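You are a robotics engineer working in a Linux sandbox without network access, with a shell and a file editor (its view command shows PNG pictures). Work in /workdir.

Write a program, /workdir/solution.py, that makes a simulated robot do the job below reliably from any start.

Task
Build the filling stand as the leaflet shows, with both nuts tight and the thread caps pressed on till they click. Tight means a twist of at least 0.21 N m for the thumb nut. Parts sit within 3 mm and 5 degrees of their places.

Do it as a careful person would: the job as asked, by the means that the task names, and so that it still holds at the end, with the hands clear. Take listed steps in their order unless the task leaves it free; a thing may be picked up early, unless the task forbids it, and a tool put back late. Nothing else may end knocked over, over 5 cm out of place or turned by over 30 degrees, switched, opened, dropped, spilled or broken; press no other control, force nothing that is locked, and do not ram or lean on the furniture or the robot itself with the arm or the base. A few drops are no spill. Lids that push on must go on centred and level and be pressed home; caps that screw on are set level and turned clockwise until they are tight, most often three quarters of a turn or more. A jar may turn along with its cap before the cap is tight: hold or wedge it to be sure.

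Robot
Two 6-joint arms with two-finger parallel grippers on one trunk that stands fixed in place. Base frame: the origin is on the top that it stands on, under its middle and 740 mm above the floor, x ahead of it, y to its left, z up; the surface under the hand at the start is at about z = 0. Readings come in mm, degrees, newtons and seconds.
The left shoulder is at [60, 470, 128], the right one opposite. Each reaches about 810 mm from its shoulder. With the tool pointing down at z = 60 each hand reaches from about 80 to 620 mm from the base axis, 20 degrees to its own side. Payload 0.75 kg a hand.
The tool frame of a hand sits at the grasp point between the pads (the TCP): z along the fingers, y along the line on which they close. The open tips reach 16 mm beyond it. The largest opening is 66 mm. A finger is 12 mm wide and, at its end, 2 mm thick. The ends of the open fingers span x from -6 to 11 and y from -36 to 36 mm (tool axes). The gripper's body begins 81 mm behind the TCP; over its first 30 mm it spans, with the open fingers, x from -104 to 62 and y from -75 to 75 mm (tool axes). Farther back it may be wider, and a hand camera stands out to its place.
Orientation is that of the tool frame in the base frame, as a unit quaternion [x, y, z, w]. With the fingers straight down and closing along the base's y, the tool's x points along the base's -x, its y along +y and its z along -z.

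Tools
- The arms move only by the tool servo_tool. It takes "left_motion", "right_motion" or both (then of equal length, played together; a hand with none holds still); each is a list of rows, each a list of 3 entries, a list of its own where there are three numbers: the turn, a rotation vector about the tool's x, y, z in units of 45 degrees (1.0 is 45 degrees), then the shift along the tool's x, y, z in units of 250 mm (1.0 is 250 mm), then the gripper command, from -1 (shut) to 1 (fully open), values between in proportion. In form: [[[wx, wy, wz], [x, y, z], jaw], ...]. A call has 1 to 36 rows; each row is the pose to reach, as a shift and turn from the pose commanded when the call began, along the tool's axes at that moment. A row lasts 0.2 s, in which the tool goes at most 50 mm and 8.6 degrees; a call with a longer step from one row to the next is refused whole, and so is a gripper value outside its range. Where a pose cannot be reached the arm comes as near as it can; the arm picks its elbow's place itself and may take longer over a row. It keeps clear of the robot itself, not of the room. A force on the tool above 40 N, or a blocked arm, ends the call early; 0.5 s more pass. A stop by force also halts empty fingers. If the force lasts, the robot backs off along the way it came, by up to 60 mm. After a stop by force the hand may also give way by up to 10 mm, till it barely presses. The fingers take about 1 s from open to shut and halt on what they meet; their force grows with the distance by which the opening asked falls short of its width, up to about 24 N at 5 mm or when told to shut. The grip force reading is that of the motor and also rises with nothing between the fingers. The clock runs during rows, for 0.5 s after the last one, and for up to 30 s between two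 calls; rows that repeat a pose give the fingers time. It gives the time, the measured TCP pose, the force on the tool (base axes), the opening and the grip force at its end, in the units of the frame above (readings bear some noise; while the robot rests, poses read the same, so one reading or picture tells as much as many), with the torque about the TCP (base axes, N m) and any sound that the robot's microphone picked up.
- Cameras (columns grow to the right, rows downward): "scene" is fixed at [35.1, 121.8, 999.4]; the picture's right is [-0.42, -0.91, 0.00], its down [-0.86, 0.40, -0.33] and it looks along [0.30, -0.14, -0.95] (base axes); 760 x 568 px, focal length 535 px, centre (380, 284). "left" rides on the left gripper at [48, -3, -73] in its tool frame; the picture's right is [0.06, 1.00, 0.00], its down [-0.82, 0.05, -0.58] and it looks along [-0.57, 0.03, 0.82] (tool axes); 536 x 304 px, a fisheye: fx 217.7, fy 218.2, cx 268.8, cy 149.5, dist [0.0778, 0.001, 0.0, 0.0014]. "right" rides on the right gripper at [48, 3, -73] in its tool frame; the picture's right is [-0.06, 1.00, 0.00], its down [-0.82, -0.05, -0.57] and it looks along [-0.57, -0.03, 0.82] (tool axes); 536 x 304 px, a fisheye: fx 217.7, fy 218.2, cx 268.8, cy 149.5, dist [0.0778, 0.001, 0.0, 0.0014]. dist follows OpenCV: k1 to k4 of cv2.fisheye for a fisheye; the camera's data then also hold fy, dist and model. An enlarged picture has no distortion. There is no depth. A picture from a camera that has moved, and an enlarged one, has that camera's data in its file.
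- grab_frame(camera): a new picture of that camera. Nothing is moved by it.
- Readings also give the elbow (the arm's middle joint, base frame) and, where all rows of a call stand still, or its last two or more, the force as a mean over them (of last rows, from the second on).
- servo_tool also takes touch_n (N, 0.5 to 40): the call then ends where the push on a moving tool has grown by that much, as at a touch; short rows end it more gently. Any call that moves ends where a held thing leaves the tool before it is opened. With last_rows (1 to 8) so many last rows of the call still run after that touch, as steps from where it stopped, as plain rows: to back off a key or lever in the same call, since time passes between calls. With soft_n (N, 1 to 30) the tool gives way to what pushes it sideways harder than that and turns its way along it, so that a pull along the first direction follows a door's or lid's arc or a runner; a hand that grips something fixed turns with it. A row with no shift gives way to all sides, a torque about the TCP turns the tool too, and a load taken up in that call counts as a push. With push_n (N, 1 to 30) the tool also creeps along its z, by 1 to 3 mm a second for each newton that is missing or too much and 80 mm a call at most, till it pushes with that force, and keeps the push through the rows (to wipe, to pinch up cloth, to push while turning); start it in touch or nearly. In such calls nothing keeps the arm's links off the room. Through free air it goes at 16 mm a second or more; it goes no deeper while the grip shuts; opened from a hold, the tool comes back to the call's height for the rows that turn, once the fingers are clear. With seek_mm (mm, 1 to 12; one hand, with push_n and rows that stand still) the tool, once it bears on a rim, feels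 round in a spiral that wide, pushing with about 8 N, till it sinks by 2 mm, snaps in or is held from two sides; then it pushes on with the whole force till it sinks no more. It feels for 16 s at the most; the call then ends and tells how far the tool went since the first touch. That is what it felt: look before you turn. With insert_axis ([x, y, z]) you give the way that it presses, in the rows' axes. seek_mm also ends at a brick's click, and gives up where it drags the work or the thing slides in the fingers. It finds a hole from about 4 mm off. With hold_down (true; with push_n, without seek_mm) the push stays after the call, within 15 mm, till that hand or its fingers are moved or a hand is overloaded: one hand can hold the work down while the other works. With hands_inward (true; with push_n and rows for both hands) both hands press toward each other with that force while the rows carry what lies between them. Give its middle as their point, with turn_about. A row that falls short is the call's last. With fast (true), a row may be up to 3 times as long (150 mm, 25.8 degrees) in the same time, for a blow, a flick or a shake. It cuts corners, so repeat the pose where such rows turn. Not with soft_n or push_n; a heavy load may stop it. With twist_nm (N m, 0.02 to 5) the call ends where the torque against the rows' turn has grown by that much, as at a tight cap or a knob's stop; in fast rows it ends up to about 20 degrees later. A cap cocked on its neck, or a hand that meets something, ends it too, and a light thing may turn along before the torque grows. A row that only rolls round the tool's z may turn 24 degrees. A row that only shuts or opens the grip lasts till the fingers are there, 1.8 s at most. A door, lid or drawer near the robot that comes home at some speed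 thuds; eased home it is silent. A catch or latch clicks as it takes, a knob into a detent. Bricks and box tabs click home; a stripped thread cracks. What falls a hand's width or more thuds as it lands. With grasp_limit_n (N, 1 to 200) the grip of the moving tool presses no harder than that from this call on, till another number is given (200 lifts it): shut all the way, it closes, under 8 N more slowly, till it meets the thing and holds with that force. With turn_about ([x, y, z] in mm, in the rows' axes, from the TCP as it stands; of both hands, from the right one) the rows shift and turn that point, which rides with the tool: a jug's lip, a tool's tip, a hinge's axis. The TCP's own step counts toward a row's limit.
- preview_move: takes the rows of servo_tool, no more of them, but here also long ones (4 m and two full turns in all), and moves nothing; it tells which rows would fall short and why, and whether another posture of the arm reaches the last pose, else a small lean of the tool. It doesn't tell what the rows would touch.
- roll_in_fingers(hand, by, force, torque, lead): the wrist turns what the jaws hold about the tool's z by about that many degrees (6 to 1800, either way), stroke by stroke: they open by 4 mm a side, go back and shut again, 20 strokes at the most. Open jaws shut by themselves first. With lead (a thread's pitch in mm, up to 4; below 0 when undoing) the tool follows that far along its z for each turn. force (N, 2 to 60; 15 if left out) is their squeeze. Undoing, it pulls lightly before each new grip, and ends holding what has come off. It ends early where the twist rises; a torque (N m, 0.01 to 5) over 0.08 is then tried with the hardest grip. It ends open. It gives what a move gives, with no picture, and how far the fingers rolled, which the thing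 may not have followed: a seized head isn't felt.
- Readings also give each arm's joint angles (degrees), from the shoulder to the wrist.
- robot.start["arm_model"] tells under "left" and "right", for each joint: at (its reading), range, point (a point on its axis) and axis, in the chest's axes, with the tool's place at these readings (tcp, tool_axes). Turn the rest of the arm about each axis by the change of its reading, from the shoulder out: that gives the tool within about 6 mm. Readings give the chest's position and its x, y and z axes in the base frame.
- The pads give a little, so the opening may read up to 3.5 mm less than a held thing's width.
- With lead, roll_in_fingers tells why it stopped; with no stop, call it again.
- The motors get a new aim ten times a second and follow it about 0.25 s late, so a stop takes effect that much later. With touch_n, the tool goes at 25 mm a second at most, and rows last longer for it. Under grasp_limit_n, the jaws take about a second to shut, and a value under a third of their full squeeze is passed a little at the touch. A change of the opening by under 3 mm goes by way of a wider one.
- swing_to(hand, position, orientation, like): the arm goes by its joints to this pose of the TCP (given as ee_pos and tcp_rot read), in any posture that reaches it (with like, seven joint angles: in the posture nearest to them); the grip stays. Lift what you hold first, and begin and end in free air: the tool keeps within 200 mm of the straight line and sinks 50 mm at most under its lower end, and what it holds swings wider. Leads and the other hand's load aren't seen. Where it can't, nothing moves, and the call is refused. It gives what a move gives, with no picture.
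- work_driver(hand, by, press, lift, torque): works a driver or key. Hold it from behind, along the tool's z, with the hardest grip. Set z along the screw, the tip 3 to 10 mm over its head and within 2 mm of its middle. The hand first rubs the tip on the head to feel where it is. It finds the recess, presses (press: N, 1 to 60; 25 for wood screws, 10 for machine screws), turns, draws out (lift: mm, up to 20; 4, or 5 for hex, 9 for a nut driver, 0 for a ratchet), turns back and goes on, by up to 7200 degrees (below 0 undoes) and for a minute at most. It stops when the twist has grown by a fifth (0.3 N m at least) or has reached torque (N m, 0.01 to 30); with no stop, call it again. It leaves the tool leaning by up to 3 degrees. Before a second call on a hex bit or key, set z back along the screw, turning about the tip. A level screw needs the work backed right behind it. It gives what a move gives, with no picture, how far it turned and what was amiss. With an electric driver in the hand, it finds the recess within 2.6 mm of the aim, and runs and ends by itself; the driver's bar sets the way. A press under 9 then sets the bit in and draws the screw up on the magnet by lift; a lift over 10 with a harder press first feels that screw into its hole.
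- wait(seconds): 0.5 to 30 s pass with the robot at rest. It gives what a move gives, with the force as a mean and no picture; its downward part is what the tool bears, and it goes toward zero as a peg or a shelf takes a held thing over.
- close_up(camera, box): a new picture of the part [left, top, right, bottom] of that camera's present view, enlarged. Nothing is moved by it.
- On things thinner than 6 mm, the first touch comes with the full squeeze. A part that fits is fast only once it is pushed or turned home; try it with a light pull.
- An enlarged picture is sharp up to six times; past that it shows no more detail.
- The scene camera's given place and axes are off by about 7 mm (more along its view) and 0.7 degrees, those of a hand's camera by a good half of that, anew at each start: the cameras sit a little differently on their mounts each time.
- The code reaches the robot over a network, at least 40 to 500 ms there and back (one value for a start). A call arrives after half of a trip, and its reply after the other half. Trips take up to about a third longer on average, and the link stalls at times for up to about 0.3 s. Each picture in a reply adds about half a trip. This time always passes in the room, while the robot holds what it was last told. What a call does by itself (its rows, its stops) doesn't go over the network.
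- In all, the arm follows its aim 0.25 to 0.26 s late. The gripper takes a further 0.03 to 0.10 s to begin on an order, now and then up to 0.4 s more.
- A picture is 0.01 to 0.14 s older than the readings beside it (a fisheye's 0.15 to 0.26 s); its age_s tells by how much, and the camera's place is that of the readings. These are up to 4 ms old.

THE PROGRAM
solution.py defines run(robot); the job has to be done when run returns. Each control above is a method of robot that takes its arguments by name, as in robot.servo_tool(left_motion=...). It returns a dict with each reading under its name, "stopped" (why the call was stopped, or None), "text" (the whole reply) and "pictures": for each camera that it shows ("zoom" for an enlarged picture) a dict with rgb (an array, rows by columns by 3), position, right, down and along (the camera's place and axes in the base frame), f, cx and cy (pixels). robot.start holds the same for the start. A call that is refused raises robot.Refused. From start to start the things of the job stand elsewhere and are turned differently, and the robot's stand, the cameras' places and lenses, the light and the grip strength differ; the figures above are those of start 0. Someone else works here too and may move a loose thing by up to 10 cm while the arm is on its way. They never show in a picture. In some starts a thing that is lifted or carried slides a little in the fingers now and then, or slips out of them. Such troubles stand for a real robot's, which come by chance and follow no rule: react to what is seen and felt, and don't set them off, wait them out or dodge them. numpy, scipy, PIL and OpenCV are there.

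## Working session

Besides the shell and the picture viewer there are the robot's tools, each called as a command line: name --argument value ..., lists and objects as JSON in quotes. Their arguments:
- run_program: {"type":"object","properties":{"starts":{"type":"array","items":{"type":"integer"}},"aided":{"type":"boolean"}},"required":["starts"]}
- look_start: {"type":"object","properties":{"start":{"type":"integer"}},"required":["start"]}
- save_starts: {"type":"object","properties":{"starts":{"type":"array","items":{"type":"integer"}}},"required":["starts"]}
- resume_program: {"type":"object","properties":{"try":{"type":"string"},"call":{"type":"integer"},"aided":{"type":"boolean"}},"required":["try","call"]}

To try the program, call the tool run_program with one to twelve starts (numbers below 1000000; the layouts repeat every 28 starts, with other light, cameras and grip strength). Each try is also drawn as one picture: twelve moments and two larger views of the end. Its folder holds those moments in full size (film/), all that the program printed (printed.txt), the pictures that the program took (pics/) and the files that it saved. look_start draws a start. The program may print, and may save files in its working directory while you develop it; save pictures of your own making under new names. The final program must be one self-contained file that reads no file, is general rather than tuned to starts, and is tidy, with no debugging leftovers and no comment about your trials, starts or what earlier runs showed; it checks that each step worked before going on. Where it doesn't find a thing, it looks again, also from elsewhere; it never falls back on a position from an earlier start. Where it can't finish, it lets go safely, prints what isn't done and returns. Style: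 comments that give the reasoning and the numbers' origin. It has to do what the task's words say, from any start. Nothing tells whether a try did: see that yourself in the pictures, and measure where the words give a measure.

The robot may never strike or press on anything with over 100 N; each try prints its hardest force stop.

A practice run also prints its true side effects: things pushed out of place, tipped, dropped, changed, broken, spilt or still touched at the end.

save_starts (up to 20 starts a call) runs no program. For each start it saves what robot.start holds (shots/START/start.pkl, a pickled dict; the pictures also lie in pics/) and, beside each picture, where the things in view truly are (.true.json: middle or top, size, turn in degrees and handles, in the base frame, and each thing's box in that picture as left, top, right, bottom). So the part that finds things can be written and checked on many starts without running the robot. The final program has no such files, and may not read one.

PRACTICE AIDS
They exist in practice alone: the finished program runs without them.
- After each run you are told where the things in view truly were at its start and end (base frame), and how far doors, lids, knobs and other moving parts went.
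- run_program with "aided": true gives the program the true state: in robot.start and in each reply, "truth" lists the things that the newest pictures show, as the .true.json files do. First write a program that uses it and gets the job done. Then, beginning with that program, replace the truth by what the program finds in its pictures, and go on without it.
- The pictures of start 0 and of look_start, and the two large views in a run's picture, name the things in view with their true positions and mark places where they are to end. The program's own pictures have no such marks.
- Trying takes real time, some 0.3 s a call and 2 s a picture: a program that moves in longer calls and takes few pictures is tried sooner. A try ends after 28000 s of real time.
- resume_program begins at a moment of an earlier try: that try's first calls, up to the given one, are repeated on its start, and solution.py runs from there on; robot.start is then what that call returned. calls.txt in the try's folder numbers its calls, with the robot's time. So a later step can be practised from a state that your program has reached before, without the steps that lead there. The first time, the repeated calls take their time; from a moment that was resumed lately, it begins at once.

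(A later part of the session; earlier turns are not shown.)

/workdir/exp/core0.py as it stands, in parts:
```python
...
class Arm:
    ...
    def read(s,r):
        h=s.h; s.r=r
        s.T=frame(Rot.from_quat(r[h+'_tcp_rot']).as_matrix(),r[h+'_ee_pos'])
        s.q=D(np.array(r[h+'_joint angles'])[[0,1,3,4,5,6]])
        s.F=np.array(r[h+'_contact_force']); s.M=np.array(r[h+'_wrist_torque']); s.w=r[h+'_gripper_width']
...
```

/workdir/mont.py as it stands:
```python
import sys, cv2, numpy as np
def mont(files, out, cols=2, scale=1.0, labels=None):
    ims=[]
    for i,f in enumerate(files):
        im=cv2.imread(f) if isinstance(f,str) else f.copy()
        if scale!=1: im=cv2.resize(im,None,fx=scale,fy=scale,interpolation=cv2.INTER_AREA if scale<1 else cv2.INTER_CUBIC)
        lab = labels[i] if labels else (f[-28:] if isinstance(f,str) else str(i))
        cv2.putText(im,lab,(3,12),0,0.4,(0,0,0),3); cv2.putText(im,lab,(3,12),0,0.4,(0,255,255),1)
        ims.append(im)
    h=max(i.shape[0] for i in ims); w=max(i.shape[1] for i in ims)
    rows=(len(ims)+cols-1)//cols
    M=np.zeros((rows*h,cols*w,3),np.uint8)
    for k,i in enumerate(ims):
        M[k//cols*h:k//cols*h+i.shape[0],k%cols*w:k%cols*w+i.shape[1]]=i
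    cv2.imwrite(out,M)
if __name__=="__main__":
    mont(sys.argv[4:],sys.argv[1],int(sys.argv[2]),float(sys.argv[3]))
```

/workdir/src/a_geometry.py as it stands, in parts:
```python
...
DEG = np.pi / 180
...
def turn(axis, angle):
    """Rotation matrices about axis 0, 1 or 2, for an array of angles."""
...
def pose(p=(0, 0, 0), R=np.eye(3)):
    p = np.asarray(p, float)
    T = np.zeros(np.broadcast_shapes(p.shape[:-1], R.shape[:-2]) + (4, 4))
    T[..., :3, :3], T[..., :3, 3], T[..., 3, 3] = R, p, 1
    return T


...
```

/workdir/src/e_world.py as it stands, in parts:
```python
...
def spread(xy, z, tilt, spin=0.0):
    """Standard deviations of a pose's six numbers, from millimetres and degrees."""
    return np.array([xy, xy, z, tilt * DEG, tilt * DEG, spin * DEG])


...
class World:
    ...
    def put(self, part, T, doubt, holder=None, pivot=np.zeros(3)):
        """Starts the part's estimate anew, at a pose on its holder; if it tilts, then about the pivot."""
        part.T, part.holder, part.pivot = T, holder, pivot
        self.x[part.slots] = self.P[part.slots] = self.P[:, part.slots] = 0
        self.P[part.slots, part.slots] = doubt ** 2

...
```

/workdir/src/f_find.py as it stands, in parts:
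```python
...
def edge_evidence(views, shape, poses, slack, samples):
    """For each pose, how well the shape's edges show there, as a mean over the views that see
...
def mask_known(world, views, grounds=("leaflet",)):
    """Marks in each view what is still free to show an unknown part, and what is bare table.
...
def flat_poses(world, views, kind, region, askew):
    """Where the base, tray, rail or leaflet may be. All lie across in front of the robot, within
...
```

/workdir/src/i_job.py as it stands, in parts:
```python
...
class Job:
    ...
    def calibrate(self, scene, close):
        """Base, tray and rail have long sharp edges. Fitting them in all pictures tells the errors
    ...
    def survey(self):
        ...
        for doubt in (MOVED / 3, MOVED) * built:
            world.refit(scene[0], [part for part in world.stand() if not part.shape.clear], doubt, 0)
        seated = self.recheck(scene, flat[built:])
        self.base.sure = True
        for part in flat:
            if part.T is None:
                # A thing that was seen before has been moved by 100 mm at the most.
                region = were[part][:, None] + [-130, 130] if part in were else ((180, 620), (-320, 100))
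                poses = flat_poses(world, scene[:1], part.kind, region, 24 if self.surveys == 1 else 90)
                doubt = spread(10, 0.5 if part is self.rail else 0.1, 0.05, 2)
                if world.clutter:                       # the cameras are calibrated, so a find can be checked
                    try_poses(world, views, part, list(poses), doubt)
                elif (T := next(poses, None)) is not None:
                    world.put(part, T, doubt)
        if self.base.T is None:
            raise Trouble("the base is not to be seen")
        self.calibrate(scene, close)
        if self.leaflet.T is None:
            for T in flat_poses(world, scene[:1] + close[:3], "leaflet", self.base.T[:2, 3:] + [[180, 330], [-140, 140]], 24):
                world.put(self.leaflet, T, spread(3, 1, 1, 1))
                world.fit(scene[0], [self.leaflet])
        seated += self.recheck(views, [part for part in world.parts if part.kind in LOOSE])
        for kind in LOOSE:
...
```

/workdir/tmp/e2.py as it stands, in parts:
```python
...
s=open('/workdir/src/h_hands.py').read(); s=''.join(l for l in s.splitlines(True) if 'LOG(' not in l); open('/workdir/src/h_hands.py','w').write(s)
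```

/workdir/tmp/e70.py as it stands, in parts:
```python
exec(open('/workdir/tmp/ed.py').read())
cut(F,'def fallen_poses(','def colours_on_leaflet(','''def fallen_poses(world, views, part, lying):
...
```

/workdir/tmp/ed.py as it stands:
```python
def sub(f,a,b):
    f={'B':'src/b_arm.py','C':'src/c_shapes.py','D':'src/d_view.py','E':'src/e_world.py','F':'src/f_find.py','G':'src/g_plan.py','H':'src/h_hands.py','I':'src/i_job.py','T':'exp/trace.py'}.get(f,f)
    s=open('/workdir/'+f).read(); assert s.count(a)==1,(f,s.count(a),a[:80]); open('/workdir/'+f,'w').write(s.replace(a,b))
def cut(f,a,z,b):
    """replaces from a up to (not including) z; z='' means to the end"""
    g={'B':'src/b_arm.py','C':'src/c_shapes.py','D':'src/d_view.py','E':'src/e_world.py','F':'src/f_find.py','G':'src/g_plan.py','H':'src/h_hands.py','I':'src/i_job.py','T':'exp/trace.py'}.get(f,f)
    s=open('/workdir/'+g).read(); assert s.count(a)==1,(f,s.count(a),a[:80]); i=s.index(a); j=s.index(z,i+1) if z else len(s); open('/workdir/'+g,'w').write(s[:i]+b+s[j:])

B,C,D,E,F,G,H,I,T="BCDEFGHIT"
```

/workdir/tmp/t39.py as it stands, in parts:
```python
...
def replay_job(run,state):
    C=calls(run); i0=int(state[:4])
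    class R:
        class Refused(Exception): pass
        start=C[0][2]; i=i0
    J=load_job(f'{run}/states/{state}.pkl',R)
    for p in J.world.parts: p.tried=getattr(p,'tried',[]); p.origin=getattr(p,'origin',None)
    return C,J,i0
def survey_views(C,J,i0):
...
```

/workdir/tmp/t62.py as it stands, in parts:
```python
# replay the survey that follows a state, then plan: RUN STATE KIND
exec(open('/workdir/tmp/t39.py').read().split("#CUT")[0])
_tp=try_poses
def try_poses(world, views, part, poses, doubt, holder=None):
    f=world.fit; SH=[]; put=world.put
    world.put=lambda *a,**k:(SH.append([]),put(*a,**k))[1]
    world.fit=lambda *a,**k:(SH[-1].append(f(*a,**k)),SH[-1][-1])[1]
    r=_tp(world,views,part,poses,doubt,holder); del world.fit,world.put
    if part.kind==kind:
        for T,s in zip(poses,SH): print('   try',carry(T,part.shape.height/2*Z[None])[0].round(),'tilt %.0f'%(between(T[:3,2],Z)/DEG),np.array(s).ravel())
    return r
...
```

```bash
cd /workdir; cat src/g_plan.py; cat exp/drop2.py
```

```text
# ------------------------------------------------------------------------------------ planning

PAD = np.array([3.0, 0, 11])        # the middle of a fingertip's pad, in tool axes
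HOVER = 45.0                        # above a grasp: the fingers clear the part, the camera sees it
HIT = 1000.0                        # the cost of a posture that touches something
RELAY = 10.0                        # from this cost of a plan on, a stop on the way is looked for
# The mast in the middle and the arms' feet.
FIXTURES = [Solid(np.vstack([circle(r, 0), circle(r, z)]) + y * Y)
            for y, r, z in ((0, 24, 700), (0, 55, 70), (470, 110, 30), (-470, 110, 30), (470, 70, 170), (-470, 70, 170))]


class Handling:
    """How a kind of part is held and fitted. A grip is the height of the fingertips on the part,
    its width there, the tool's leans about the line on which the fingers close (degrees), and where on
    the part that is, if not across its middle; earlier grips are preferred. Over its seat, the part is free at the height `clear`, the fit gets
    close at `entry`, and it is surely in at `inside`; a narrow `foot` reaches below the entry.
    A `loose` part has so much play in its seat that it has to be centred there. The spins are the
    turns that leave a part as it is; one that is alike at both ends may also be given a `flip`."""

    def __init__(self, grips, clear, entry, inside, foot=0, step=15, squeeze=200, loose=False, flip=None):
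        self.clear, self.entry, self.inside, self.foot, self.squeeze, self.loose = clear, entry, inside, foot, squeeze, loose
        tips, self.widths, leans = np.array([(z, w, lean * DEG) for z, w, leans, *_ in grips for lean in leans]).T
        counts, places = [len(grip[2]) for grip in grips], [(*grip, pose())[3] for grip in grips]
        middles = np.outer(tips + 6.5 * abs(np.sin(leans)) + 5 * np.cos(leans), Z)
        self.grips = np.repeat(places, counts, 0) @ pose(middles, pointing_down(0.0, leans)) @ pose(-PAD)
        self.spins = pose(R=turn(2, np.arange(0, 360, step) * DEG))
        if flip is not None:
            self.spins = np.vstack([self.spins, flip @ self.spins])
        self.dislike = 3.0 * np.repeat(np.arange(len(grips)) ** 3, counts)


# Thin walls crack at about 30 N, so bottles and funnels get half of that. A bottle is looked at
# well above its pocket, as the pocket's rim behind it would be taken for its bottom. A rail that
# lies too near the bottles for the width of the hand is taken through two of its holes.
HANDLING = {
    "tray": Handling([(5, 59, range(-20, 21, 5)), (15.5, 59, range(-20, 21, 5))], 24, 22, 18, step=180),
    "rail": Handling([(-3, 40, range(-20, 21, 5)), (0.8, 40, range(-20, 21, 5)),
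                      (0.8, 49, range(-20, 21, 5), pose(34 * X, turn(2, np.pi / 2)))], 38, 38, 34, step=180),
    "bottle": Handling([(139, 26, range(-20, 51, 10)), (92, 49, range(60, 101, 10))], 55, 13.5, 5, foot=4.5, squeeze=15, loose=True),
    "spacer": Handling([(32, 18, range(-30, 91, 10))], 88, 88, 84, flip=pose(50 * Z, turn(0, np.pi))),
    "nut": Handling([(6, 28, range(-30, 41, 10))], 22, 22, 15),
    "cap": Handling([(3, 16, range(-30, 41, 10))], 10, 10, 6),
    "funnel": Handling([(60, 56, range(-20, 91, 10))], 31, 10, 5, squeeze=15, loose=True),
    "strainer": Handling([(8, 11.4, range(-20, 31, 10))], 20, 20, 16),
    "lid": Handling([(13.5, 14.4, range(-20, 51, 10))], 6.5, 6.5, 2.5),
}
Seat = collections.namedtuple("Seat", "holder T takers")
Plan = collections.namedtuple("Plan", "cost urgency part arm grip pick_spin seat place_spin")


class Room:
    """What an arm has to keep away from; `alone` if the other arm will be parked by then."""

    def __init__(self, world, arm, but=(), alone=True):
        self.world, self.arm = world, arm
        solids = world.solids([p for p in world.placed() if p not in but and p.holder is not arm])
        solids += [(pose(), solid) for solid in FIXTURES]
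        solids += [solid for other in world.arms if other is not arm and not alone for solid in world.arm_solids(other)]
        self.solids = [(inv(T), solid, carry(T, solid.points).min(0), carry(T, solid.points).max(0)) for T, solid in solids]

    def cost(self, q, width, wanted, load=None):
        """Per posture, a cost that grows as gaps fall under the wanted one. `load` are the
        points of a held part, in tool axes."""
        world, arm = self.world, self.arm
        points, radii = arm_balls(arm, world.true_joints(arm, q), width)
        # The robot keeps the hand some 15 mm off its own upper arm, and would stop short.
        upper = inv(pose(arm.shoulder, turn(2, q[:, 0]) @ turn(1, q[:, 1])))
        folded = (UPPER_ARM_SOLID.distance(carry(upper, points[:, :-6])) - radii[:-6]).min(1) < 25
        points = carry(world.foot(arm), points)
        if load is not None:
            points, radii = np.hstack([points, carry(world.tool(arm, q), load)]), np.r_[radii, np.zeros(len(load))]
        flat, sizes = points.reshape(-1, 3), np.tile(radii, len(q))
        gaps, columns, reach = flat[:, 2] - sizes, flat.T.copy(), sizes + wanted
        for back, solid, low, high in self.solids:
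            near = np.flatnonzero((columns[1] > low[1] - reach) & (columns[1] < high[1] + reach) & (columns[2] < high[2] + reach))
            near = near[(columns[0, near] > low[0] - reach[near]) & (columns[0, near] < high[0] + reach[near])]
            if len(near):
                gaps[near] = np.minimum(gaps[near], solid.distance(carry(back, flat[near])) - sizes[near])
        lack, clutter = ((1 - g.reshape(len(q), -1) / wanted).clip(0, 1.5) ** 2 for g in (gaps, world.from_clutter(flat) - sizes))
        return 3 * lack.max(1) + 0.3 * lack.sum(1) + 0.15 * clutter.sum(1) + HIT * (folded | (gaps.reshape(len(q), -1).min(1) < 0))


def open_for(width):
    return min(width + 14, WIDEST)


def awkwardness(q):
    """The wrist aims finely only while it is well bent, and a stretched elbow steers badly."""
    cost = (np.maximum(45 - q[..., 4] / DEG, 0) / 15) ** 2 + (np.maximum(36 - q[..., 2] / DEG, 0) / 10) ** 2
    cost += (np.maximum(abs(q[..., 3]) / DEG - 30, 0) / 50) ** 2 + (q[..., 5] / (170 * DEG)) ** 2
    return np.nan_to_num(cost + 3.0 * (np.minimum(q - LOWEST, HIGHEST - q) < 4 * DEG).any(-1))


def climb(arm, q):
    """Postures from q on, each 20 mm higher, as straight up as the arm's reach allows."""
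    postures, weights = [q], np.repeat([1, 250.0], 3)
    start = arm.tool(q)
    for height in np.arange(20.0, max(460 - start[2, 3], 70), 20):
        for _ in range(2):
            T, J = arm.tool(q), arm.jacobian(q) * weights
            miss = np.r_[start[:3, 3] + height * Z - T[:3, 3], to_twist(start @ inv(T))[3:]] * weights
            J[2] *= q[2] > LOWEST[2] + 4 * DEG
            q = np.clip(q + np.linalg.solve(J @ J.T + 200 * np.eye(6), J @ miss), LOWEST, HIGHEST)
        postures.append(q)
    return np.array(postures)


class Grasps:
    """For each grip and spin, what speaks against an arm taking or leaving a part so at pose T.
    Lean and posture count double where the part has to be fitted."""

    def __init__(self, world, arm, part, T, holder, fitting):
        self.handling = handling = HANDLING[part.kind]
        # A funnel's solid is filled, but the fingers do fit into it.
        self.room = Room(world, arm, [part] + [holder] * (part.kind == "strainer"))
        top = max(HOVER, handling.clear + 14) if holder else HOVER
        tools, lifts = T @ handling.spins @ handling.grips[:, None], np.linspace(0, top, 2 + int(top / 40))
        self.q = q = world.posture(arm, raised(tools[:, :, None], lifts))
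        able = (abs(np.diff(q, axis=2)) < 35 * DEG).all((2, 3)) & ((T @ handling.spins)[:, 2, 2] > -0.5)
        costs = np.full(able.shape, np.inf)
        for width in np.unique(handling.widths):
            some = able & (handling.widths == width)[:, None]
            if some.any():
                costs[some] = self.room.cost(q[some].reshape(-1, 6), open_for(width), 10.0).reshape(-1, len(lifts)).max(1)
        costs += (awkwardness(q).max(2) + (between(-tools[..., :3, 2], Z) / (25 * DEG)) ** 2) * (1.0 if fitting else 0.5)
        costs += (tools[..., 2, 1] / 0.2) ** 2 + handling.dislike[:, None]      # the fingers should close on the level
        for earlier in part.tried:                         # what has failed once is better tried another way
            change = inv(earlier) @ tools
            turned = 3 - np.trace(change[..., :3, :3], axis1=2, axis2=3)        # about the angle squared
            costs += 4 * np.exp(-(norm(change[..., :3, 3], axis=-1) / 30) ** 2 - 4 * turned)
        self.costs, self.climbed = np.where(costs < HIT, costs, np.inf), set()

    def try_way_out(self, grip, spin):
        """Adds the cost of the way up from there, which takes too long to work out for all.
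        Tells whether that was new."""
        if (grip, spin) in self.climbed:
            return False
        self.climbed.add((grip, spin))
        cost = self.room.cost(climb(self.room.arm, self.q[grip, spin, -1]), open_for(self.handling.widths[grip]), 15.0).max()
        self.costs[grip, spin] += cost if cost < HIT else np.inf
        return True


def seat_pose(world, seat):
    return world.where(seat.holder) @ seat.T if seat.holder else seat.T


def takings(world, part):
    return [Grasps(world, arm, part, world.where(part), part.holder, False) for arm in world.arms]


def leavings(world, part, seat):
    return [Grasps(world, arm, part, seat_pose(world, seat), seat.holder, seat.holder is not None) for arm in world.arms]


def join(part, picks, seat, places):
    """The best plan from the grasps at both ends. The grip is kept, while a part may spin freely.
    Hard seats are urgent, as room gets short; a part that is hard to take may get easier."""
    while True:
        totals = np.array([pick.costs.min(1) + place.costs.min(1) for pick, place in zip(picks, places)])
        side, grip = np.unravel_index(totals.argmin(), totals.shape)
        pick, place = picks[side], places[side]
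        spins, cost = (pick.costs[grip].argmin(), place.costs[grip].argmin()), totals.min()
        if np.isinf(cost) or not (pick.try_way_out(grip, spins[0]) | place.try_way_out(grip, spins[1])):
            urgency = 2 * place.costs[grip].min() - cost if cost < RELAY else HIT
            return Plan(cost, urgency, part, pick.room.arm, grip, spins[0], seat, spins[1])


def free_spots(world, part, near, count):
    """Seats on bare table with room for the hand, those that are nearest to all given points first."""
    spots = grid((100, 481, 20), (-440, 301, 20), (20, 21, 1))
    solids = world.solids([p for p in world.placed() if p is not part]) + [(pose(), solid) for solid in FIXTURES]
    room = np.min([solid.distance(carry(inv(T), spots)) for T, solid in solids] + [world.from_clutter(spots)], 0) - part.shape.widest[2]
    merit = (room > 25) * (2000 - norm(spots[:, None] - near, axis=2).max(1) + 2 * np.minimum(room, 70))
    return [Seat(None, pose(spots[i] * [1, 1, 0]), [part]) for i in peaks(spots, merit, 55, count)]


def relay(world, direct, others):
    """The direct plan, or the first leg by way of stops where the other arm or another grip
    takes over. A funnel stands badly on its spout, so it rather stops in another one's hole.
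    A part that lies badly may first be laid down with its top toward an arm."""
    part, plans, shoulders = direct.part, [direct], np.array([arm.shoulder for arm in world.arms])
    picks, places = takings(world, part), leavings(world, part, direct.seat)
    lying = part.kind in LYING and world.where(part)[2, 2] < 0.9

    def by_way_of(stop, there, onward):
        first = join(part, picks, stop, there)
        plans.append(first._replace(cost=first.cost + onward))

    for stop in free_spots(world, part, shoulders, 8) + others * (part.kind == "funnel"):
        there = leavings(world, part, stop)
        onward = join(part, there, direct.seat, places).cost + (20 if part.kind == "funnel" and not stop.holder else 3)
        by_way_of(stop, there, onward)
        for x, y, _ in shoulders - stop.T[:3, 3] if lying and not stop.holder else ():
            bed = Seat(None, resting(part.kind, np.array([[*stop.T[:2, 3], np.arctan2(y, x)]]))[0], [part])
            laid = leavings(world, part, bed)
            by_way_of(bed, laid, 3 + min(join(part, laid, direct.seat, places).cost, join(part, laid, stop, there).cost + onward))
    return min(plans, key=lambda plan: plan.cost)


def occupant(world, seat):
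    there = [p for p in world.placed() if p.kind == seat.takers[0].kind and p.holder is seat.holder]
    return next((p for p in there if norm((p.T - seat.T)[:2, 3]) < 10), None)


def choose(world, seats):
    """Shares out the parts that are left among the open seats, and plans the most urgent move."""
    parts = [p for p in world.placed() if any(p in seat.takers for seat in seats) and not (p.seated and len(seats[0].takers) > 1)]
    picks = {part: takings(world, part) for part in parts}
    plans = {(part, i): join(part, picks[part], seat, leavings(world, part, seat))
             for part in parts for i, seat in enumerate(seats) if part in seat.takers}
    shares = [[plans[pair] for pair in zip(order, itertools.count()) if pair in plans] for order in itertools.permutations(parts)]
    share = min(shares, key=lambda share: sum(min(plan.cost, 3 * RELAY) - HIT for plan in share))
    for plan in sorted(share, key=lambda plan: -plan.urgency):
        if occupant(world, plan.seat) in (None, plan.part):
            if plan.cost > RELAY and not plan.part.shape.boxes:
                plan = relay(world, plan, [s for s in seats if s is not plan.seat and not occupant(world, s)])
            if np.isfinite(plan.cost):
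                return plan
    raise Trouble(f"no hand finds a way to bring a {seats[0].takers[0].kind} to its place")


NUT_GRIP = 13.5                     # the pads' middle on a nut; lower down the fingertips would meet the rail


def over_nut(world, arm, nut, lean, rolls):
    """Postures round a nut that differ in the wrist's roll alone."""
    middle = carry(world.where(nut), NUT_GRIP * Z[None])[0]
    outward = np.arctan2(*(middle - arm.shoulder)[1::-1])
    q = world.posture(arm, pose(middle, pointing_down(outward, lean)) @ pose(-PAD * Z))
    return np.c_[np.tile(q[:5], (len(rolls), 1)), rolls]


def plan_strokes(world, nut):
    """The arm, its lean and the first and last roll of a long clockwise stroke. The tool leans
    only as far as the reach demands, since the pads then have to slide up and down on the nut."""
    rolls, options = np.arange(-160, 131, 10) * DEG, []
    for arm, lean in itertools.product(world.arms, np.arange(16) * DEG):
        q = over_nut(world, arm, nut, lean, rolls)
        if np.isfinite(q).all() and q[0, 2] > LOWEST[2] + 4 * DEG:
            runs, count = ndimage.label(Room(world, arm, [nut]).cost(q, open_for(28), 4.0) < 2)
            for stroke in (rolls[runs == run + 1] for run in range(count)):
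                cost = lean / (2 * DEG) + 90 / len(stroke) + max(32 - q[0, 2] / DEG, 0) / 8
                options += [(cost, arm, lean, stroke[0], stroke[-1])] * (len(stroke) > 5)
    if not options:
        raise Trouble("no hand has room to turn the nut")
    return min(options, key=lambda option: option[0])[1:]


def route(world, arm, goal):
    """Joint waypoints to the goal: up, across and down, no higher than it takes to keep 25 mm off."""
    room, load = Room(world, arm, alone=False), arm.load and carry(world.on_holder(arm.load), arm.load.shape.skin)
    cost = lambda q: room.cost(q, max(arm.width, arm.opening), 25.0, load)
    up, down = climb(arm, arm.q), climb(arm, goal)
    # Straight up is the way out even where it grazes something.
    up_costs, down_costs = (np.cumsum(np.r_[0, np.minimum(cost(q)[1:], HIT / 10) + 0.1]) for q in (up, down))
    best, best_cost = None, HIT
    levels = itertools.product(range(0, len(up), 2), range(0, len(down), 2))
    for i, j in sorted(levels, key=lambda level: up_costs[level[0]] + down_costs[level[1]]):
        if up_costs[i] + down_costs[j] >= best_cost:
            break
        # A joint that swings the whole arm moves the hand by up to 10 mm a degree.
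        count = 2 + int((abs(up[i] - down[j]) / DEG * [10, 8, 6, 3, 3, 2]).max() / 18)
        total = up_costs[i] + down_costs[j] + cost(np.linspace(up[i], down[j], count)[1:]).sum()
        if total < best_cost:
            best, best_cost = np.vstack([up[1:i + 1], down[j::-1]]), total
    if best is None:
        raise Trouble(f"the {arm.side} arm finds no free way")
    return best


# ---- development only: opens the fingers on the way, to practise the recovery ----
STEPS = ("tray", "bottle", "spacer", "rail", "funnel")
Job.lids_are_on = lambda s: True
_DROP = {}
@wrap(Hands, 'travel')
def _(f, s, arm, T):
    if not _DROP:
        dice = np.random.default_rng(int(abs(arm.q[0]) * 1e6))
        _DROP.update(tray=int(dice.integers(4, 8)), rail=int(dice.integers(3, 8)), funnel=int(dice.integers(4, 9)), none=0)
        if dice.random() < 0.5: _DROP['bottle'] = int(dice.integers(2, 7))
    k = arm.load and _DROP.pop(arm.load.kind, None)
    if k:
        def send(aims, **o):
            del arm.send
            n = min(k, len(aims) - 3); arm.send(aims[:n]); LOG('DROP', arm.load.kind, s.world.where(arm.load)[:3, 3].round(), n, len(aims))
            arm.opening = min(arm.width + 12, WIDEST); arm.send(aims[n:n + 2]); arm.grip(0); arm.regain_aim()
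            return 'dropped'
        for other in s.arms:
            if other is not arm: s.park(other)
        arm.send = send
    try: f(s, arm, T)
    finally: arm.__dict__.pop('send', None)
```

```bash
cd /workdir; cat src/e_world.py
```

```text
# --------------------------------------------------------------------------------------- world

def spread(xy, z, tilt, spin=0.0):
    """Standard deviations of a pose's six numbers, from millimetres and degrees."""
    return np.array([xy, xy, z, tilt * DEG, tilt * DEG, spin * DEG])


# An arm's readings are off by a constant in each joint (most at the wrist), by a sag that grows
# with the lever, by a small rest that changes over some 40 degrees of travel, and by where its
# foot truly stands. The cameras' doubts are those that the robot's description gives.
OFFSET_DOUBT = np.array([0.7, 0.6, 0.6, 2.0, 2.0, 2.4]) * DEG
SAG_DOUBT, DRIFT_DOUBT, DRIFT_LENGTH = np.full(6, 0.3 * DEG), np.full(6, 0.1 * DEG), 40 * DEG
FOOT_DOUBT, MOUNT_DOUBT, SCENE_DOUBT = spread(6, 2, 0.2), spread(2.8, 5, 0.35, 0.35), spread(6, 10, 0.6, 0.6)
Errors = collections.namedtuple("Errors", "offset sag drift foot mount")


class Part:
    """A thing whose pose is a part of the filter's state. It rests on the table (holder None),
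    on another part, or in an arm's hand, and T is its pose on that holder (None if lost).
    sure: it was there when last looked for; seated: it is in a seat; fast: tight or clicked;
    origin: where it was taken off the table; seat: its pose on the holder if it sits right;
    fell: its poses on the way on which it dropped; tried: the tool's poses in earlier goes at it."""

    def __init__(self, kind, slots):
        self.kind, self.shape, self.slots = kind, SHAPES[kind], slots
        self.holder = self.T = self.hue = self.pivot = self.origin = self.seat = self.fell = None
        self.sure, self.seated, self.fast, self.tried = True, False, False, []


class World:
    """The Kalman filter over the errors of arms and cameras and the poses of all parts."""

    def __init__(self, arms, start):
        self.arms, self.parts, self.dice = arms, [], np.random.default_rng(0)
        self.x, self.P = np.zeros(0), np.zeros((0, 0))
        self.clutter = None
        self.scene = self.new_slots(SCENE_DOUBT)
        self.errors, self.mounts, self.drifted_at = {}, {}, {}
        for arm in arms:
            self.errors[arm] = Errors(*map(self.new_slots, (OFFSET_DOUBT, SAG_DOUBT, DRIFT_DOUBT, FOOT_DOUBT, MOUNT_DOUBT)))
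            self.mounts[arm] = inv(arm.tool(arm.q)) @ camera_pose(start["pictures"][arm.side])
            self.drifted_at[arm] = arm.q

    def new_slots(self, doubt):
        slots = len(self.x) + np.arange(6)
        self.x, self.P = np.pad(self.x, (0, 6)), np.pad(self.P, (0, 6))
        self.P[slots, slots] = doubt ** 2
        return slots

    def add(self, kind):
        self.parts.append(Part(kind, self.new_slots(np.zeros(6))))
        return self.parts[-1]

    def placed(self):
        """The parts whose place is known."""
        known = lambda part: part.T is not None and (not isinstance(part.holder, Part) or known(part.holder))
        return [part for part in self.parts if known(part)]

    def stand(self):
        """The base, and what has been put on it."""
        return [part for part in self.placed() if part.kind == "base" or isinstance(part.holder, Part)]

    def put(self, part, T, doubt, holder=None, pivot=np.zeros(3)):
        """Starts the part's estimate anew, at a pose on its holder; if it tilts, then about the pivot."""
        part.T, part.holder, part.pivot = T, holder, pivot
        self.x[part.slots] = self.P[part.slots] = self.P[:, part.slots] = 0
        self.P[part.slots, part.slots] = doubt ** 2

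    def unsettle(self, part, doubt):
        self.P[part.slots, part.slots] += doubt ** 2

    def keep_above_table(self, part):
        """If a part seems to reach into the table, the table's top counts as a measurement, good to 0.3 mm."""
        states = np.vstack([self.x, self.x + 1e-5 * np.eye(len(self.x))])
        lowest = carry(self.where(part, states), part.shape.skin)[..., 2].min(1)
        if lowest[0] < 0:
            H = (lowest[1:] - lowest[0]) / 1e-5
            gain = self.P @ H / (H @ self.P @ H + 0.3 ** 2)
            self.x, self.P = self.x - gain * lowest[0], self.P - np.outer(gain, H @ self.P)

    def true_joints(self, arm, q, x=None):
        x, slots = self.x if x is None else x, self.errors[arm]
        return q + x[..., slots.offset] + x[..., slots.drift] + x[..., slots.sag] * arm.lever(q)

    def foot(self, arm, x=None):
        shift = from_twist((self.x if x is None else x)[..., self.errors[arm].foot])
        return pose(arm.shoulder) @ shift @ pose(-arm.shoulder)

    def tool(self, arm, q=None, x=None):
        """Where the tool truly is when the joints read q."""
        return self.foot(arm, x) @ arm.tool(self.true_joints(arm, arm.q if q is None else q, x))

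    def posture(self, arm, T):
        """What the joints must read so that the tool truly is at T; NaN if they can't."""
        q = arm.solve(inv(self.foot(arm)) @ T)
        q = 2 * q - self.true_joints(arm, q)
        return np.where(((q > LOWEST) & (q < HIGHEST)).all(-1, keepdims=True), q, np.nan)

    def arm_solids(self, arm, x=None):
        foot = self.foot(arm, x)
        return [(foot @ T, solid) for T, solid in arm_solids(arm, self.true_joints(arm, arm.q, x), arm.width)]

    def camera(self, view, x):
        if view.arm is None:
            return view.given @ from_twist(x[..., self.scene])
        return self.tool(view.arm, view.q, x) @ self.mounts[view.arm] @ from_twist(x[..., self.errors[view.arm].mount])

    def on_holder(self, part, x=None):
        return part.T @ pose(part.pivot) @ from_twist((self.x if x is None else x)[..., part.slots]) @ pose(-part.pivot)

    def where(self, part, x=None):
        T = self.on_holder(part, x)
        if isinstance(part.holder, Arm):
            return self.tool(part.holder, None, x) @ T
        return self.where(part.holder, x) @ T if part.holder else T

    def view(self, picture, arm=None):
        if arm is None:
            view = View(picture)
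        else:
            # The camera's place is read more finely than the tool's, and at the picture's time.
            q = arm.q
            for _ in range(2):
                T = arm.tool(q)
                miss = to_twist(inv(T) @ camera_pose(picture) @ inv(self.mounts[arm])).reshape(2, 3) @ T[:3, :3].T
                weighted = arm.jacobian(q) * np.repeat([1, 100.0 ** 2], 3)
                q = q + np.linalg.solve(weighted @ arm.jacobian(q).T + 25 * np.eye(6), weighted @ miss.ravel())
            arm.q = q
            view = View(picture, arm, q, arm.width)
        view.T = self.camera(view, self.x)
        view.others = [solid for other in self.arms if other is not arm for solid in self.arm_solids(other)]
        return view

    def screens(self, view, x=None):
        """The arms as they stood in the picture; of the camera's own arm only the fingers show."""
        if view.arm is None:
            return view.others
        T = self.tool(view.arm, view.q, x)
        return view.others + [(T @ pose(side * view.width / 2 * Y), solid) for side, solid in FINGERS.items()]

    def solids(self, parts, x=None):
        return [(T, solid) for part in parts for T in [self.where(part, x)] for solid in part.shape.solids]

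    def from_clutter(self, points):
        return self.clutter.distance(points) if self.clutter else np.full(len(points), np.inf)

    def vacant(self, points):
        """Which points lie in no known part."""
        return np.all([solid.distance(carry(inv(T), points)) > 1 for T, solid in self.solids(self.placed())], 0)

    def visible(self, view, points, x=None, but=()):
        """Which points (base frame) are in the picture and behind no arm or opaque part."""
        eye, seen = view.T[:3, 3], view.inside(view.project(points))
        rays = unit(points - eye)
        # The arms are grown a little, as their edges must not be taken for those of a part.
        screens = [(T, solid, 1.0, None) for T, solid in self.screens(view, x)]
        opaque = [part for part in self.placed() if not part.shape.clear and part not in but]
        screens += [(T, solid, -0.1, part.shape) for part in opaque for T, solid in self.solids([part], x)]
        for T, solid, grown, shape in screens:
            to = carry(T, solid.middle[None])[0] - eye
            near = np.flatnonzero(seen & (to @ to - (rays @ to) ** 2 < (solid.radius + 2) ** 2))
            if len(near):
                own, own_eye = carry(inv(T), points[near]), carry(inv(T), eye[None])[0]
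                seen[near] = ~solid.hides(own, own_eye, grown)
                if shape and shape.mouth:
                    at_top = own + (own_eye - own) * (shape.height - own[:, 2:]) / (own_eye[2] - own[:, 2:])
                    within = np.maximum(norm(at_top[:, :2], axis=1), norm(own[:, :2], axis=1)) < shape.mouth
                    seen[near] |= within & (own[:, 2] > shape.widest[1])
        return seen

    def edges(self, view, parts, x):
        """Each part's edge samples that this view should show."""
        view.T = self.camera(view, x)
        poses = [self.where(part, x) for part in parts]
        edges = [part.shape.seen_from((inv(T) @ view.T)[:3, 3]) for part, T in zip(parts, poses)]
        seen = self.visible(view, np.vstack([carry(T, e[:, :3]) for T, e in zip(poses, edges)]), x)
        return [e[s] for e, s in zip(edges, np.split(seen, np.cumsum([len(e) for e in edges])))]

    def relative(self, view, parts, x):
        back = inv(self.camera(view, x))
        return np.stack([back @ self.where(part, x) for part in parts], -3)

    def linearise(self, view, parts, x):
        """The parts' poses in the camera's axes, and how their twists depend on the state."""
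        T = self.relative(view, parts, np.vstack([x, x + 1e-5 * np.eye(len(x))]))
        D = inv(T[0]) @ T[1:] / 1e-5
        H = np.concatenate([D[..., :3, 3], (D[..., [2, 0, 1], [1, 2, 0]] - D[..., [1, 2, 0], [2, 0, 1]]) / 2], -1)
        return T[0], H.reshape(len(x), -1).T

    def drift(self, view):
        slots = self.errors[view.arm].drift
        kept = np.exp(-norm(view.q - self.drifted_at[view.arm]) / DRIFT_LENGTH)
        self.drifted_at[view.arm] = view.q
        self.x[slots] *= kept
        self.P[slots] *= kept
        self.P[:, slots] *= kept
        self.P[slots, slots] += (1 - kept ** 2) * DRIFT_DOUBT ** 2

    def rough_fit(self, view, parts):
        """Where the state's doubt spans more than a few pixels, the nearest edges are the wrong
        ones. So states are drawn within that doubt and bred on ever sharper edge fields."""
        H = self.linearise(view, parts, self.x)[1]
        scale = np.tile([1, 1, 1, 100, 100, 100], len(parts))[:, None] * H
        sizes, ways = np.linalg.eigh(scale @ self.P @ scale.T)
        modes = (self.P @ scale.T @ ways[:, sizes > 0.01] / np.sqrt(sizes[sizes > 0.01])).T
        edges = self.edges(view, parts, self.x)
        thin = 1 + sum(map(len, edges)) // 220
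        edges = [e[::thin] for e in edges]

        def pixels(draws, ahead=0.0):
            T = self.relative(view, parts, self.x + draws @ modes)
            return np.hstack([view.pixels(carry(T[:, i], e[:, :3] + ahead * e[:, 3:])) for i, e in enumerate(edges)])

        best = np.zeros((1, len(modes)))
        uv = pixels(best)
        if uv.shape[1] < 8 or not len(modes):
            return self.x
        tangents = pixels(best, 1.0) - uv
        weight = np.minimum(norm(tangents, axis=-1), 4)
        doubt = np.median(norm(pixels(self.dice.normal(size=(30, len(modes)))) - uv, axis=-1))
        jitter = 1.3
        while jitter * doubt > 1.6:
            count = 1200 if len(best) == 1 and doubt > 8 else 400
            draws = np.vstack([best, np.resize(best, (count, len(modes))) + jitter * self.dice.normal(size=(count, len(modes)))])
            blur = max(1.0, jitter * doubt / 8)
            merit = (view.agreement(pixels(draws), tangents, blur) * weight).sum(1) / weight.sum()
            merit -= 0.004 * merit.max() * (draws ** 2).sum(1) * min(1, 6 / len(modes))
            best, jitter = draws[np.argsort(-merit)[:25]], jitter * 0.5
        return self.x + best[0] @ modes

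    def fit(self, view, parts, least=0.0):
        """Fits the parts' edges to the picture. Gives each part's share of edges that were found
        (NaN if it is out of sight), and keeps the result unless a share is under `least`."""
        if view.arm:
            self.drift(view)
        x = self.rough_fit(view, parts)
        for step, reach in enumerate((5, 4, 3, 2.5, 2, 2)):
            if step % 2 == 0:
                edges = self.edges(view, parts, x)
                H = self.linearise(view, parts, x)[1]
                PH = self.P @ H.T
            information, pull, shares = np.zeros((len(H), len(H))), np.zeros(len(H)), np.full(len(parts), np.nan)
            for i, (T, e) in enumerate(zip(self.relative(view, parts, x), edges)):
                if len(e) < 8:
                    continue
                rows, way, weight, shares[i] = self.measure(view, T, e, reach)
                own = slice(6 * i, 6 * i + 6)
                information[own, own] = rows.T @ (rows * weight[:, None])
                pull[own] = rows.T @ (weight * (way + rows @ H[own] @ (x - self.x)))
            gain = PH @ np.linalg.inv(np.eye(len(H)) + information @ H @ PH)
            x = self.x + gain @ pull
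        if not (shares < least).any():
            self.x, self.P = x, self.P - gain @ information @ PH.T
            self.P = (self.P + self.P.T) / 2
        view.T = self.camera(view, self.x)
        return shares

    def refit(self, view, parts, doubt, least):
        """Like fit, for a part and those on it. If it shows poorly it is tried again with the doubt
        added, and taken to have shifted if it then shows clearly better. Gives its share (0 if
        it is out of sight). The base hardly shows once built on, so tray and rail speak for it too."""
        x, P, own = self.x, self.P, [part is parts[0] or bool(part.shape.boxes) for part in parts]

        def attempt(added):
            self.x, self.P = x.copy(), P.copy()
            self.unsettle(parts[0], added)
            shares = self.fit(view, parts)[own]
            return np.nansum(shares) / max(np.isfinite(shares).sum(), 1), (self.x, self.P)

        share, state = attempt(0)
        # What shows through a clear part is easily taken for it.
        to_beat = max(share + (0.15 if parts[0].shape.clear else 0.12), 0.4)
        for _ in range(2 if share < 0.55 else 1) if 0 < share < 0.8 else ():
            shifted = attempt(doubt)
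            if shifted[0] > max(to_beat, share):
                share, state = shifted
        self.x, self.P = state if share >= least else (x, P)
        return share

    @staticmethod
    def measure(view, T, edges, reach):
        """Per edge sample: how a twist of the part moves it across the edge, how far off the
        edge was found, and the weight of that. Then the share of samples that lie on an edge."""
        points = carry(T, edges[:, :3])
        uv = view.pixels(points)
        tangents = view.pixels(points + edges[:, 3:] @ T[:3, :3].T) - uv
        normals = unit(tangents[:, ::-1] * [1, -1])
        zoom = view.f / points[:, 2:]
        across = (np.c_[normals, -(normals * points[:, :2]).sum(1) / points[:, 2]] * zoom) @ T[:3, :3]
        way, clear = view.nearest_edges(uv, normals, reach)
        # An edge is placed to 0.4 pixels and the model is true to 0.2 mm. Neighbouring samples
        # err alike, so a part counts as 25 independent ones at the most.
        noise = 0.4 ** 2 + (0.2 * zoom[:, 0]) ** 2
        length = np.minimum(norm(tangents, axis=1) / 6, 1)
        weight = length * clear / (1 + way ** 2 / (noise * reach)) ** 2
        share = (length * np.minimum(2 * clear, 1) * (way ** 2 < 5 * noise)).sum() / length.sum() + 1e-6
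        return np.c_[across, np.cross(edges[:, :3], across)], way, weight * min(1, 25 / (weight.sum() + 1e-9)) / noise, share
```

```bash
cd /workdir; export OMP_NUM_THREADS=1; cat tmp/t39.py | head -60; time python3 tmp/t62.py 021_start36 296 rail
```

```text
# replays a survey from a state: RUN STATE
exec(open('/workdir/exp/off.py').read())
def replay_job(run,state):
    C=calls(run); i0=int(state[:4])
    class R:
        class Refused(Exception): pass
        start=C[0][2]; i=i0
    J=load_job(f'{run}/states/{state}.pkl',R)
    for p in J.world.parts: p.tried=getattr(p,'tried',[]); p.origin=getattr(p,'origin',None)
    return C,J,i0
def survey_views(C,J,i0):
    V=[]; i=i0+1; W=J.world
    while i<len(C):
        n,k,r,t=C[i]
        if isinstance(r,dict):
            if 'right_ee_pos' in r and not r['pictures']:
                for a in J.arms: a.read(r)
            for p in r['pictures'].values() if n in('close_up','grab_frame') else ():
                arm={'right':J.arms[0],'left':J.arms[1]}.get(k['camera'])
                if arm and k['box']!=[110,0,426,130]: return V,i
                if not arm and V and V[-1].arm: return V,i
                v=W.view(dict(p,rgb=rgb(p)),arm); v.file=p['file']; V.append(v)
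        i+=1
    return V,i
#CUT
if __name__=='__main__' and len(sys.argv)>2:
  for run,state in zip(sys.argv[1::2],sys.argv[2::2]):
    C,J,i0=replay_job('runs/'+run,state); V,i=survey_views(C,J,i0); print(run,len(V),[(t['centre'],t['tilt'],t['yaw']) for t in C[i0][2]['truth'] if 'bottle' in t['name']])
    J.pictures=lambda:(V[:7],V[7:]); J.surveys+=1; t=time.time(); J.survey(); print('  t %.0f'%(time.time()-t),[p.kind for p in J.world.parts if p.T is None])
   try [370.  93.  18.] tilt 0 [0.27 0.3  0.28 0.26 0.22 0.23]
   try [378.  93.   4.] tilt 0 [0.27 0.3  0.28 0.26 0.26 0.3 ]
   try [ 536. -107.   19.] tilt 41 [0.36 0.44 0.53 0.57 0.63 0.43]
   try [541. -96.  16.] tilt 41 [0.37 0.44 0.41 0.63 0.79 0.42]
   try [ 538. -119.   17.] tilt 41 [0.36 0.4  0.35 0.46 0.65 0.4 ]
runs/021_start36 0298_rail.pkl 19 t 8 missing []
   true {((394.0, -106.0, 4.0), 0)}
   rail [ 539.  -106.5   17.8] tilt 46
   Trouble('no hand finds a way to bring a rail to its place')
real	0m9.522s
user	0m8.866s
sys	0m0.463s
```

```bash
cd /workdir; export OMP_NUM_THREADS=1; cat > tmp/t63.py <<'EOF'
exec(open('/workdir/tmp/t39.py').read().split("#CUT")[0])
run,at=sys.argv[1:3]; kind='rail'
run='runs/'+run; state=[s for s in sorted(os.listdir(run+'/states')) if int(s[:4])>=int(at)][0]
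C,J,i0=replay_job(run,state[:-4]); V,i=survey_views(C,J,i0); W=J.world
tr=sum([r['truth'] for n,k,r,t in C[i0:i] if isinstance(r,dict) and r.get('truth')],[])
t=[x for x in tr if x['name'].endswith(kind)][0]; print(t, [v.file for v in V[:7]])
J.calibrate(V[:7],V[7:])
rail=J.rail; rail.T=None
T=pose([*t['centre'][:2],0],turn(2,t['yaw']*DEG))
for grounds in (("leaflet",),("leaflet","base"),()):
  mask_known(W,V,grounds)
  for d in (0,90):
    TT=T@pose(R=turn(2,d*DEG))
    print(grounds,d,[round(float(edge_evidence(v,rail.shape,TT[None],s,80)[0]),2) for v in (V[:1],V[1:7],V[1:]) for s in (3,1.5)])
print(rail.fell[:,:3,3].round())
EOF
python3 tmp/t63.py 021_start36 296
```

```text
{'name': 'funnel rail', 'centre': [394.0, -106.0, 4.0], 'size': [290.0, 40.0, 8.0], 'yaw': -94.0, 'tilt': 0, 'foot_top_z': [0.0, 8.0]} ['runs/021_start36/pics/339_scene.png', 'runs/021_start36/pics/340_zoom.png', 'runs/021_start36/pics/341_zoom.png', 'runs/021_start36/pics/342_zoom.png', 'runs/021_start36/pics/343_zoom.png', 'runs/021_start36/pics/344_zoom.png', 'runs/021_start36/pics/345_zoom.png']
('leaflet',) 0 [0.27, 0.27, 0.64, 0.47, 0.7, 0.53]
('leaflet',) 90 [-0.03, -0.0, -0.07, -0.02, -0.04, 0.0]
('leaflet', 'base') 0 [0.29, 0.29, 0.67, 0.49, 0.72, 0.54]
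('leaflet', 'base') 90 [-0.06, -0.03, -0.13, -0.06, -0.11, -0.05]
() 0 [0.27, 0.27, 0.64, 0.47, 0.7, 0.53]
() 90 [-0.02, -0.0, -0.07, -0.02, -0.06, -0.01]
[[ 498. -133.   68.]
 [ 486. -128.   86.]
 [ 473. -122.  104.]
 [ 460. -118.  121.]
 [ 447. -115.  138.]
 [ 433. -112.  155.]
 [ 419. -110.  171.]
 [ 405. -109.  188.]
 [ 390. -108.  203.]
 [ 376. -109.  219.]
 [ 361. -110.  234.]
 [ 346. -112.  249.]]
```

```bash
cd /workdir; export OMP_NUM_THREADS=1; cat > tmp/e71.py <<'EOF'
exec(open('/workdir/tmp/ed.py').read())
sub(I,'''                poses = flat_poses(world, scene[:1], part.kind, region, 24 if self.surveys == 1 else 90)
                doubt = spread(10, 0.5 if part is self.rail else 0.1, 0.05, 2)
                if world.clutter:                       # the cameras are calibrated, so a find can be checked
                    try_poses(world, views, part, list(poses), doubt)
                elif (T := next(poses, None)) is not None:
                    world.put(part, T, doubt)
''','''                doubt = spread(10, 0.5 if part is self.rail else 0.1, 0.05, 2)
                if world.clutter:                       # the cameras are calibrated, so all pictures can speak
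                    try_poses(world, views, part, list(flat_poses(world, views, part.kind, region, 90)), doubt)
                elif (T := next(flat_poses(world, scene[:1], part.kind, region, 24 if self.surveys == 1 else 90), None)) is not None:
                    world.put(part, T, doubt)
''')
EOF
python3 tmp/e71.py; cat exp/off.py | head -30; time python3 tmp/t62.py 021_start36 296 rail 021_start31 322 rail 021_start34 51 tray
```

```text
# offline helpers: loads the library and the logged calls of a try
import sys,glob,pickle,json,time,os
sys.path.insert(0,'/workdir')
for _f in sorted(glob.glob('/workdir/src/*.py')): exec(compile(open(_f).read(),_f,'exec'))
from mont import mont
np.set_printoptions(precision=2,suppress=True,linewidth=190)
def calls(run):
    out=[]; f=open(run+'/calls.pkl','rb')
    while True:
        try: out.append(pickle.load(f))
        except Exception: break
    files=sorted([p for p in glob.glob(run+'/pics/*.png') if '/000_' not in p],key=lambda p:int(os.path.basename(p).split('_')[0])); i=0
    for n,k,r,t in out:
        if isinstance(r,dict):
            for cam,p in r['pictures'].items():
                if n=='start': p['file']=f'{run}/pics/000_{cam}.png'
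                else: p['file']=files[i] if i<len(files) else None; i+=1
    return out
def rgb(p): return cv2.imread(p["file"])[...,::-1].copy()
class Fake:
    class Refused(Exception): pass
    def __init__(s,st): s.start=st
def survey(run,limit=None):
    """World and views of a logged try; nothing fitted yet"""
    C=calls(run); robot=Fake(C[0][2]); arms=[Arm(robot,s) for s in('right','left')]; W=World(arms,robot.start); V=[]
    for n,k,r,t in C[1:]:
        if not isinstance(r,dict): continue
        if 'time' in r and not r['pictures']:
            for a in arms: a.read(r)
        for p in r['pictures'].values():
   try [ 282. -117.   18.] tilt 0 [0.35 0.32 0.5  0.28 0.44 0.2 ]
   try [ 284. -113.    4.] tilt 0 []
   try [535. -66.  20.] tilt 41 [0.4  0.65 0.51 0.87 0.47 0.5 ]
   try [538. -76.  16.] tilt 41 [0.35 0.4  0.63 0.4  0.37 0.43]
   try [ 539. -111.   19.] tilt 41 [0.39 0.41 0.4  0.51 0.89 0.42]
runs/021_start36 0298_rail.pkl 19 t 11 missing []
   true {((394.0, -106.0, 4.0), 0)}
   rail [538.3 -66.2  20.2] tilt 47
   Trouble('no hand finds a way to bring a rail to its place')
   try [ 284. -113.   18.] tilt 0 [0.07 0.41 0.3  0.37 0.39 0.07]
   try [406. -97.   4.] tilt 0 [0.99 0.7  0.88 1.   0.69 0.78]
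   try [406. -97.   4.] tilt 0 [0.97 0.71 0.86 1.   0.69 0.76]
   try [406. -97.   5.] tilt 4 [0.99 0.71 0.86 1.   0.69 0.83]
   try [406. -98.   4.] tilt 1 [1.   0.75 0.87 1.   0.7  0.85]
   try [406. -97.   6.] tilt 4 [1.   0.71 0.87 1.   0.69 0.83]
runs/021_start31 0324_rail.pkl 19 t 11 missing []
   true {((408.0, -102.0, 4.0), 0)}
   rail [405.8 -96.9   4.5] tilt 0
   plan right cost 52.0 grip 21 base [  0.    0.  183.5]
   try [ 288. -170.   11.] tilt 0 []
   try [ 379. -181.   17.] tilt 15 [0.97 0.94 0.99 0.97 0.98 0.93]
   try [ 379. -181.   17.] tilt 14 [0.97 0.94 0.99 0.97 0.98 0.93]
   try [ 379. -181.   17.] tilt 15 [0.97 0.94 0.99 0.98 0.98 0.93]
runs/021_start34 0053_tray.pkl 20 t 10 missing []
   true {((382.0, -182.0, 19.0), 16)}
   tray [ 379.1 -180.1   18.3] tilt 15
   plan right cost 5.9 grip 6 base [ 0.  0. 14.]
real	0m34.374s
user	0m36.431s
sys	0m0.831s
```

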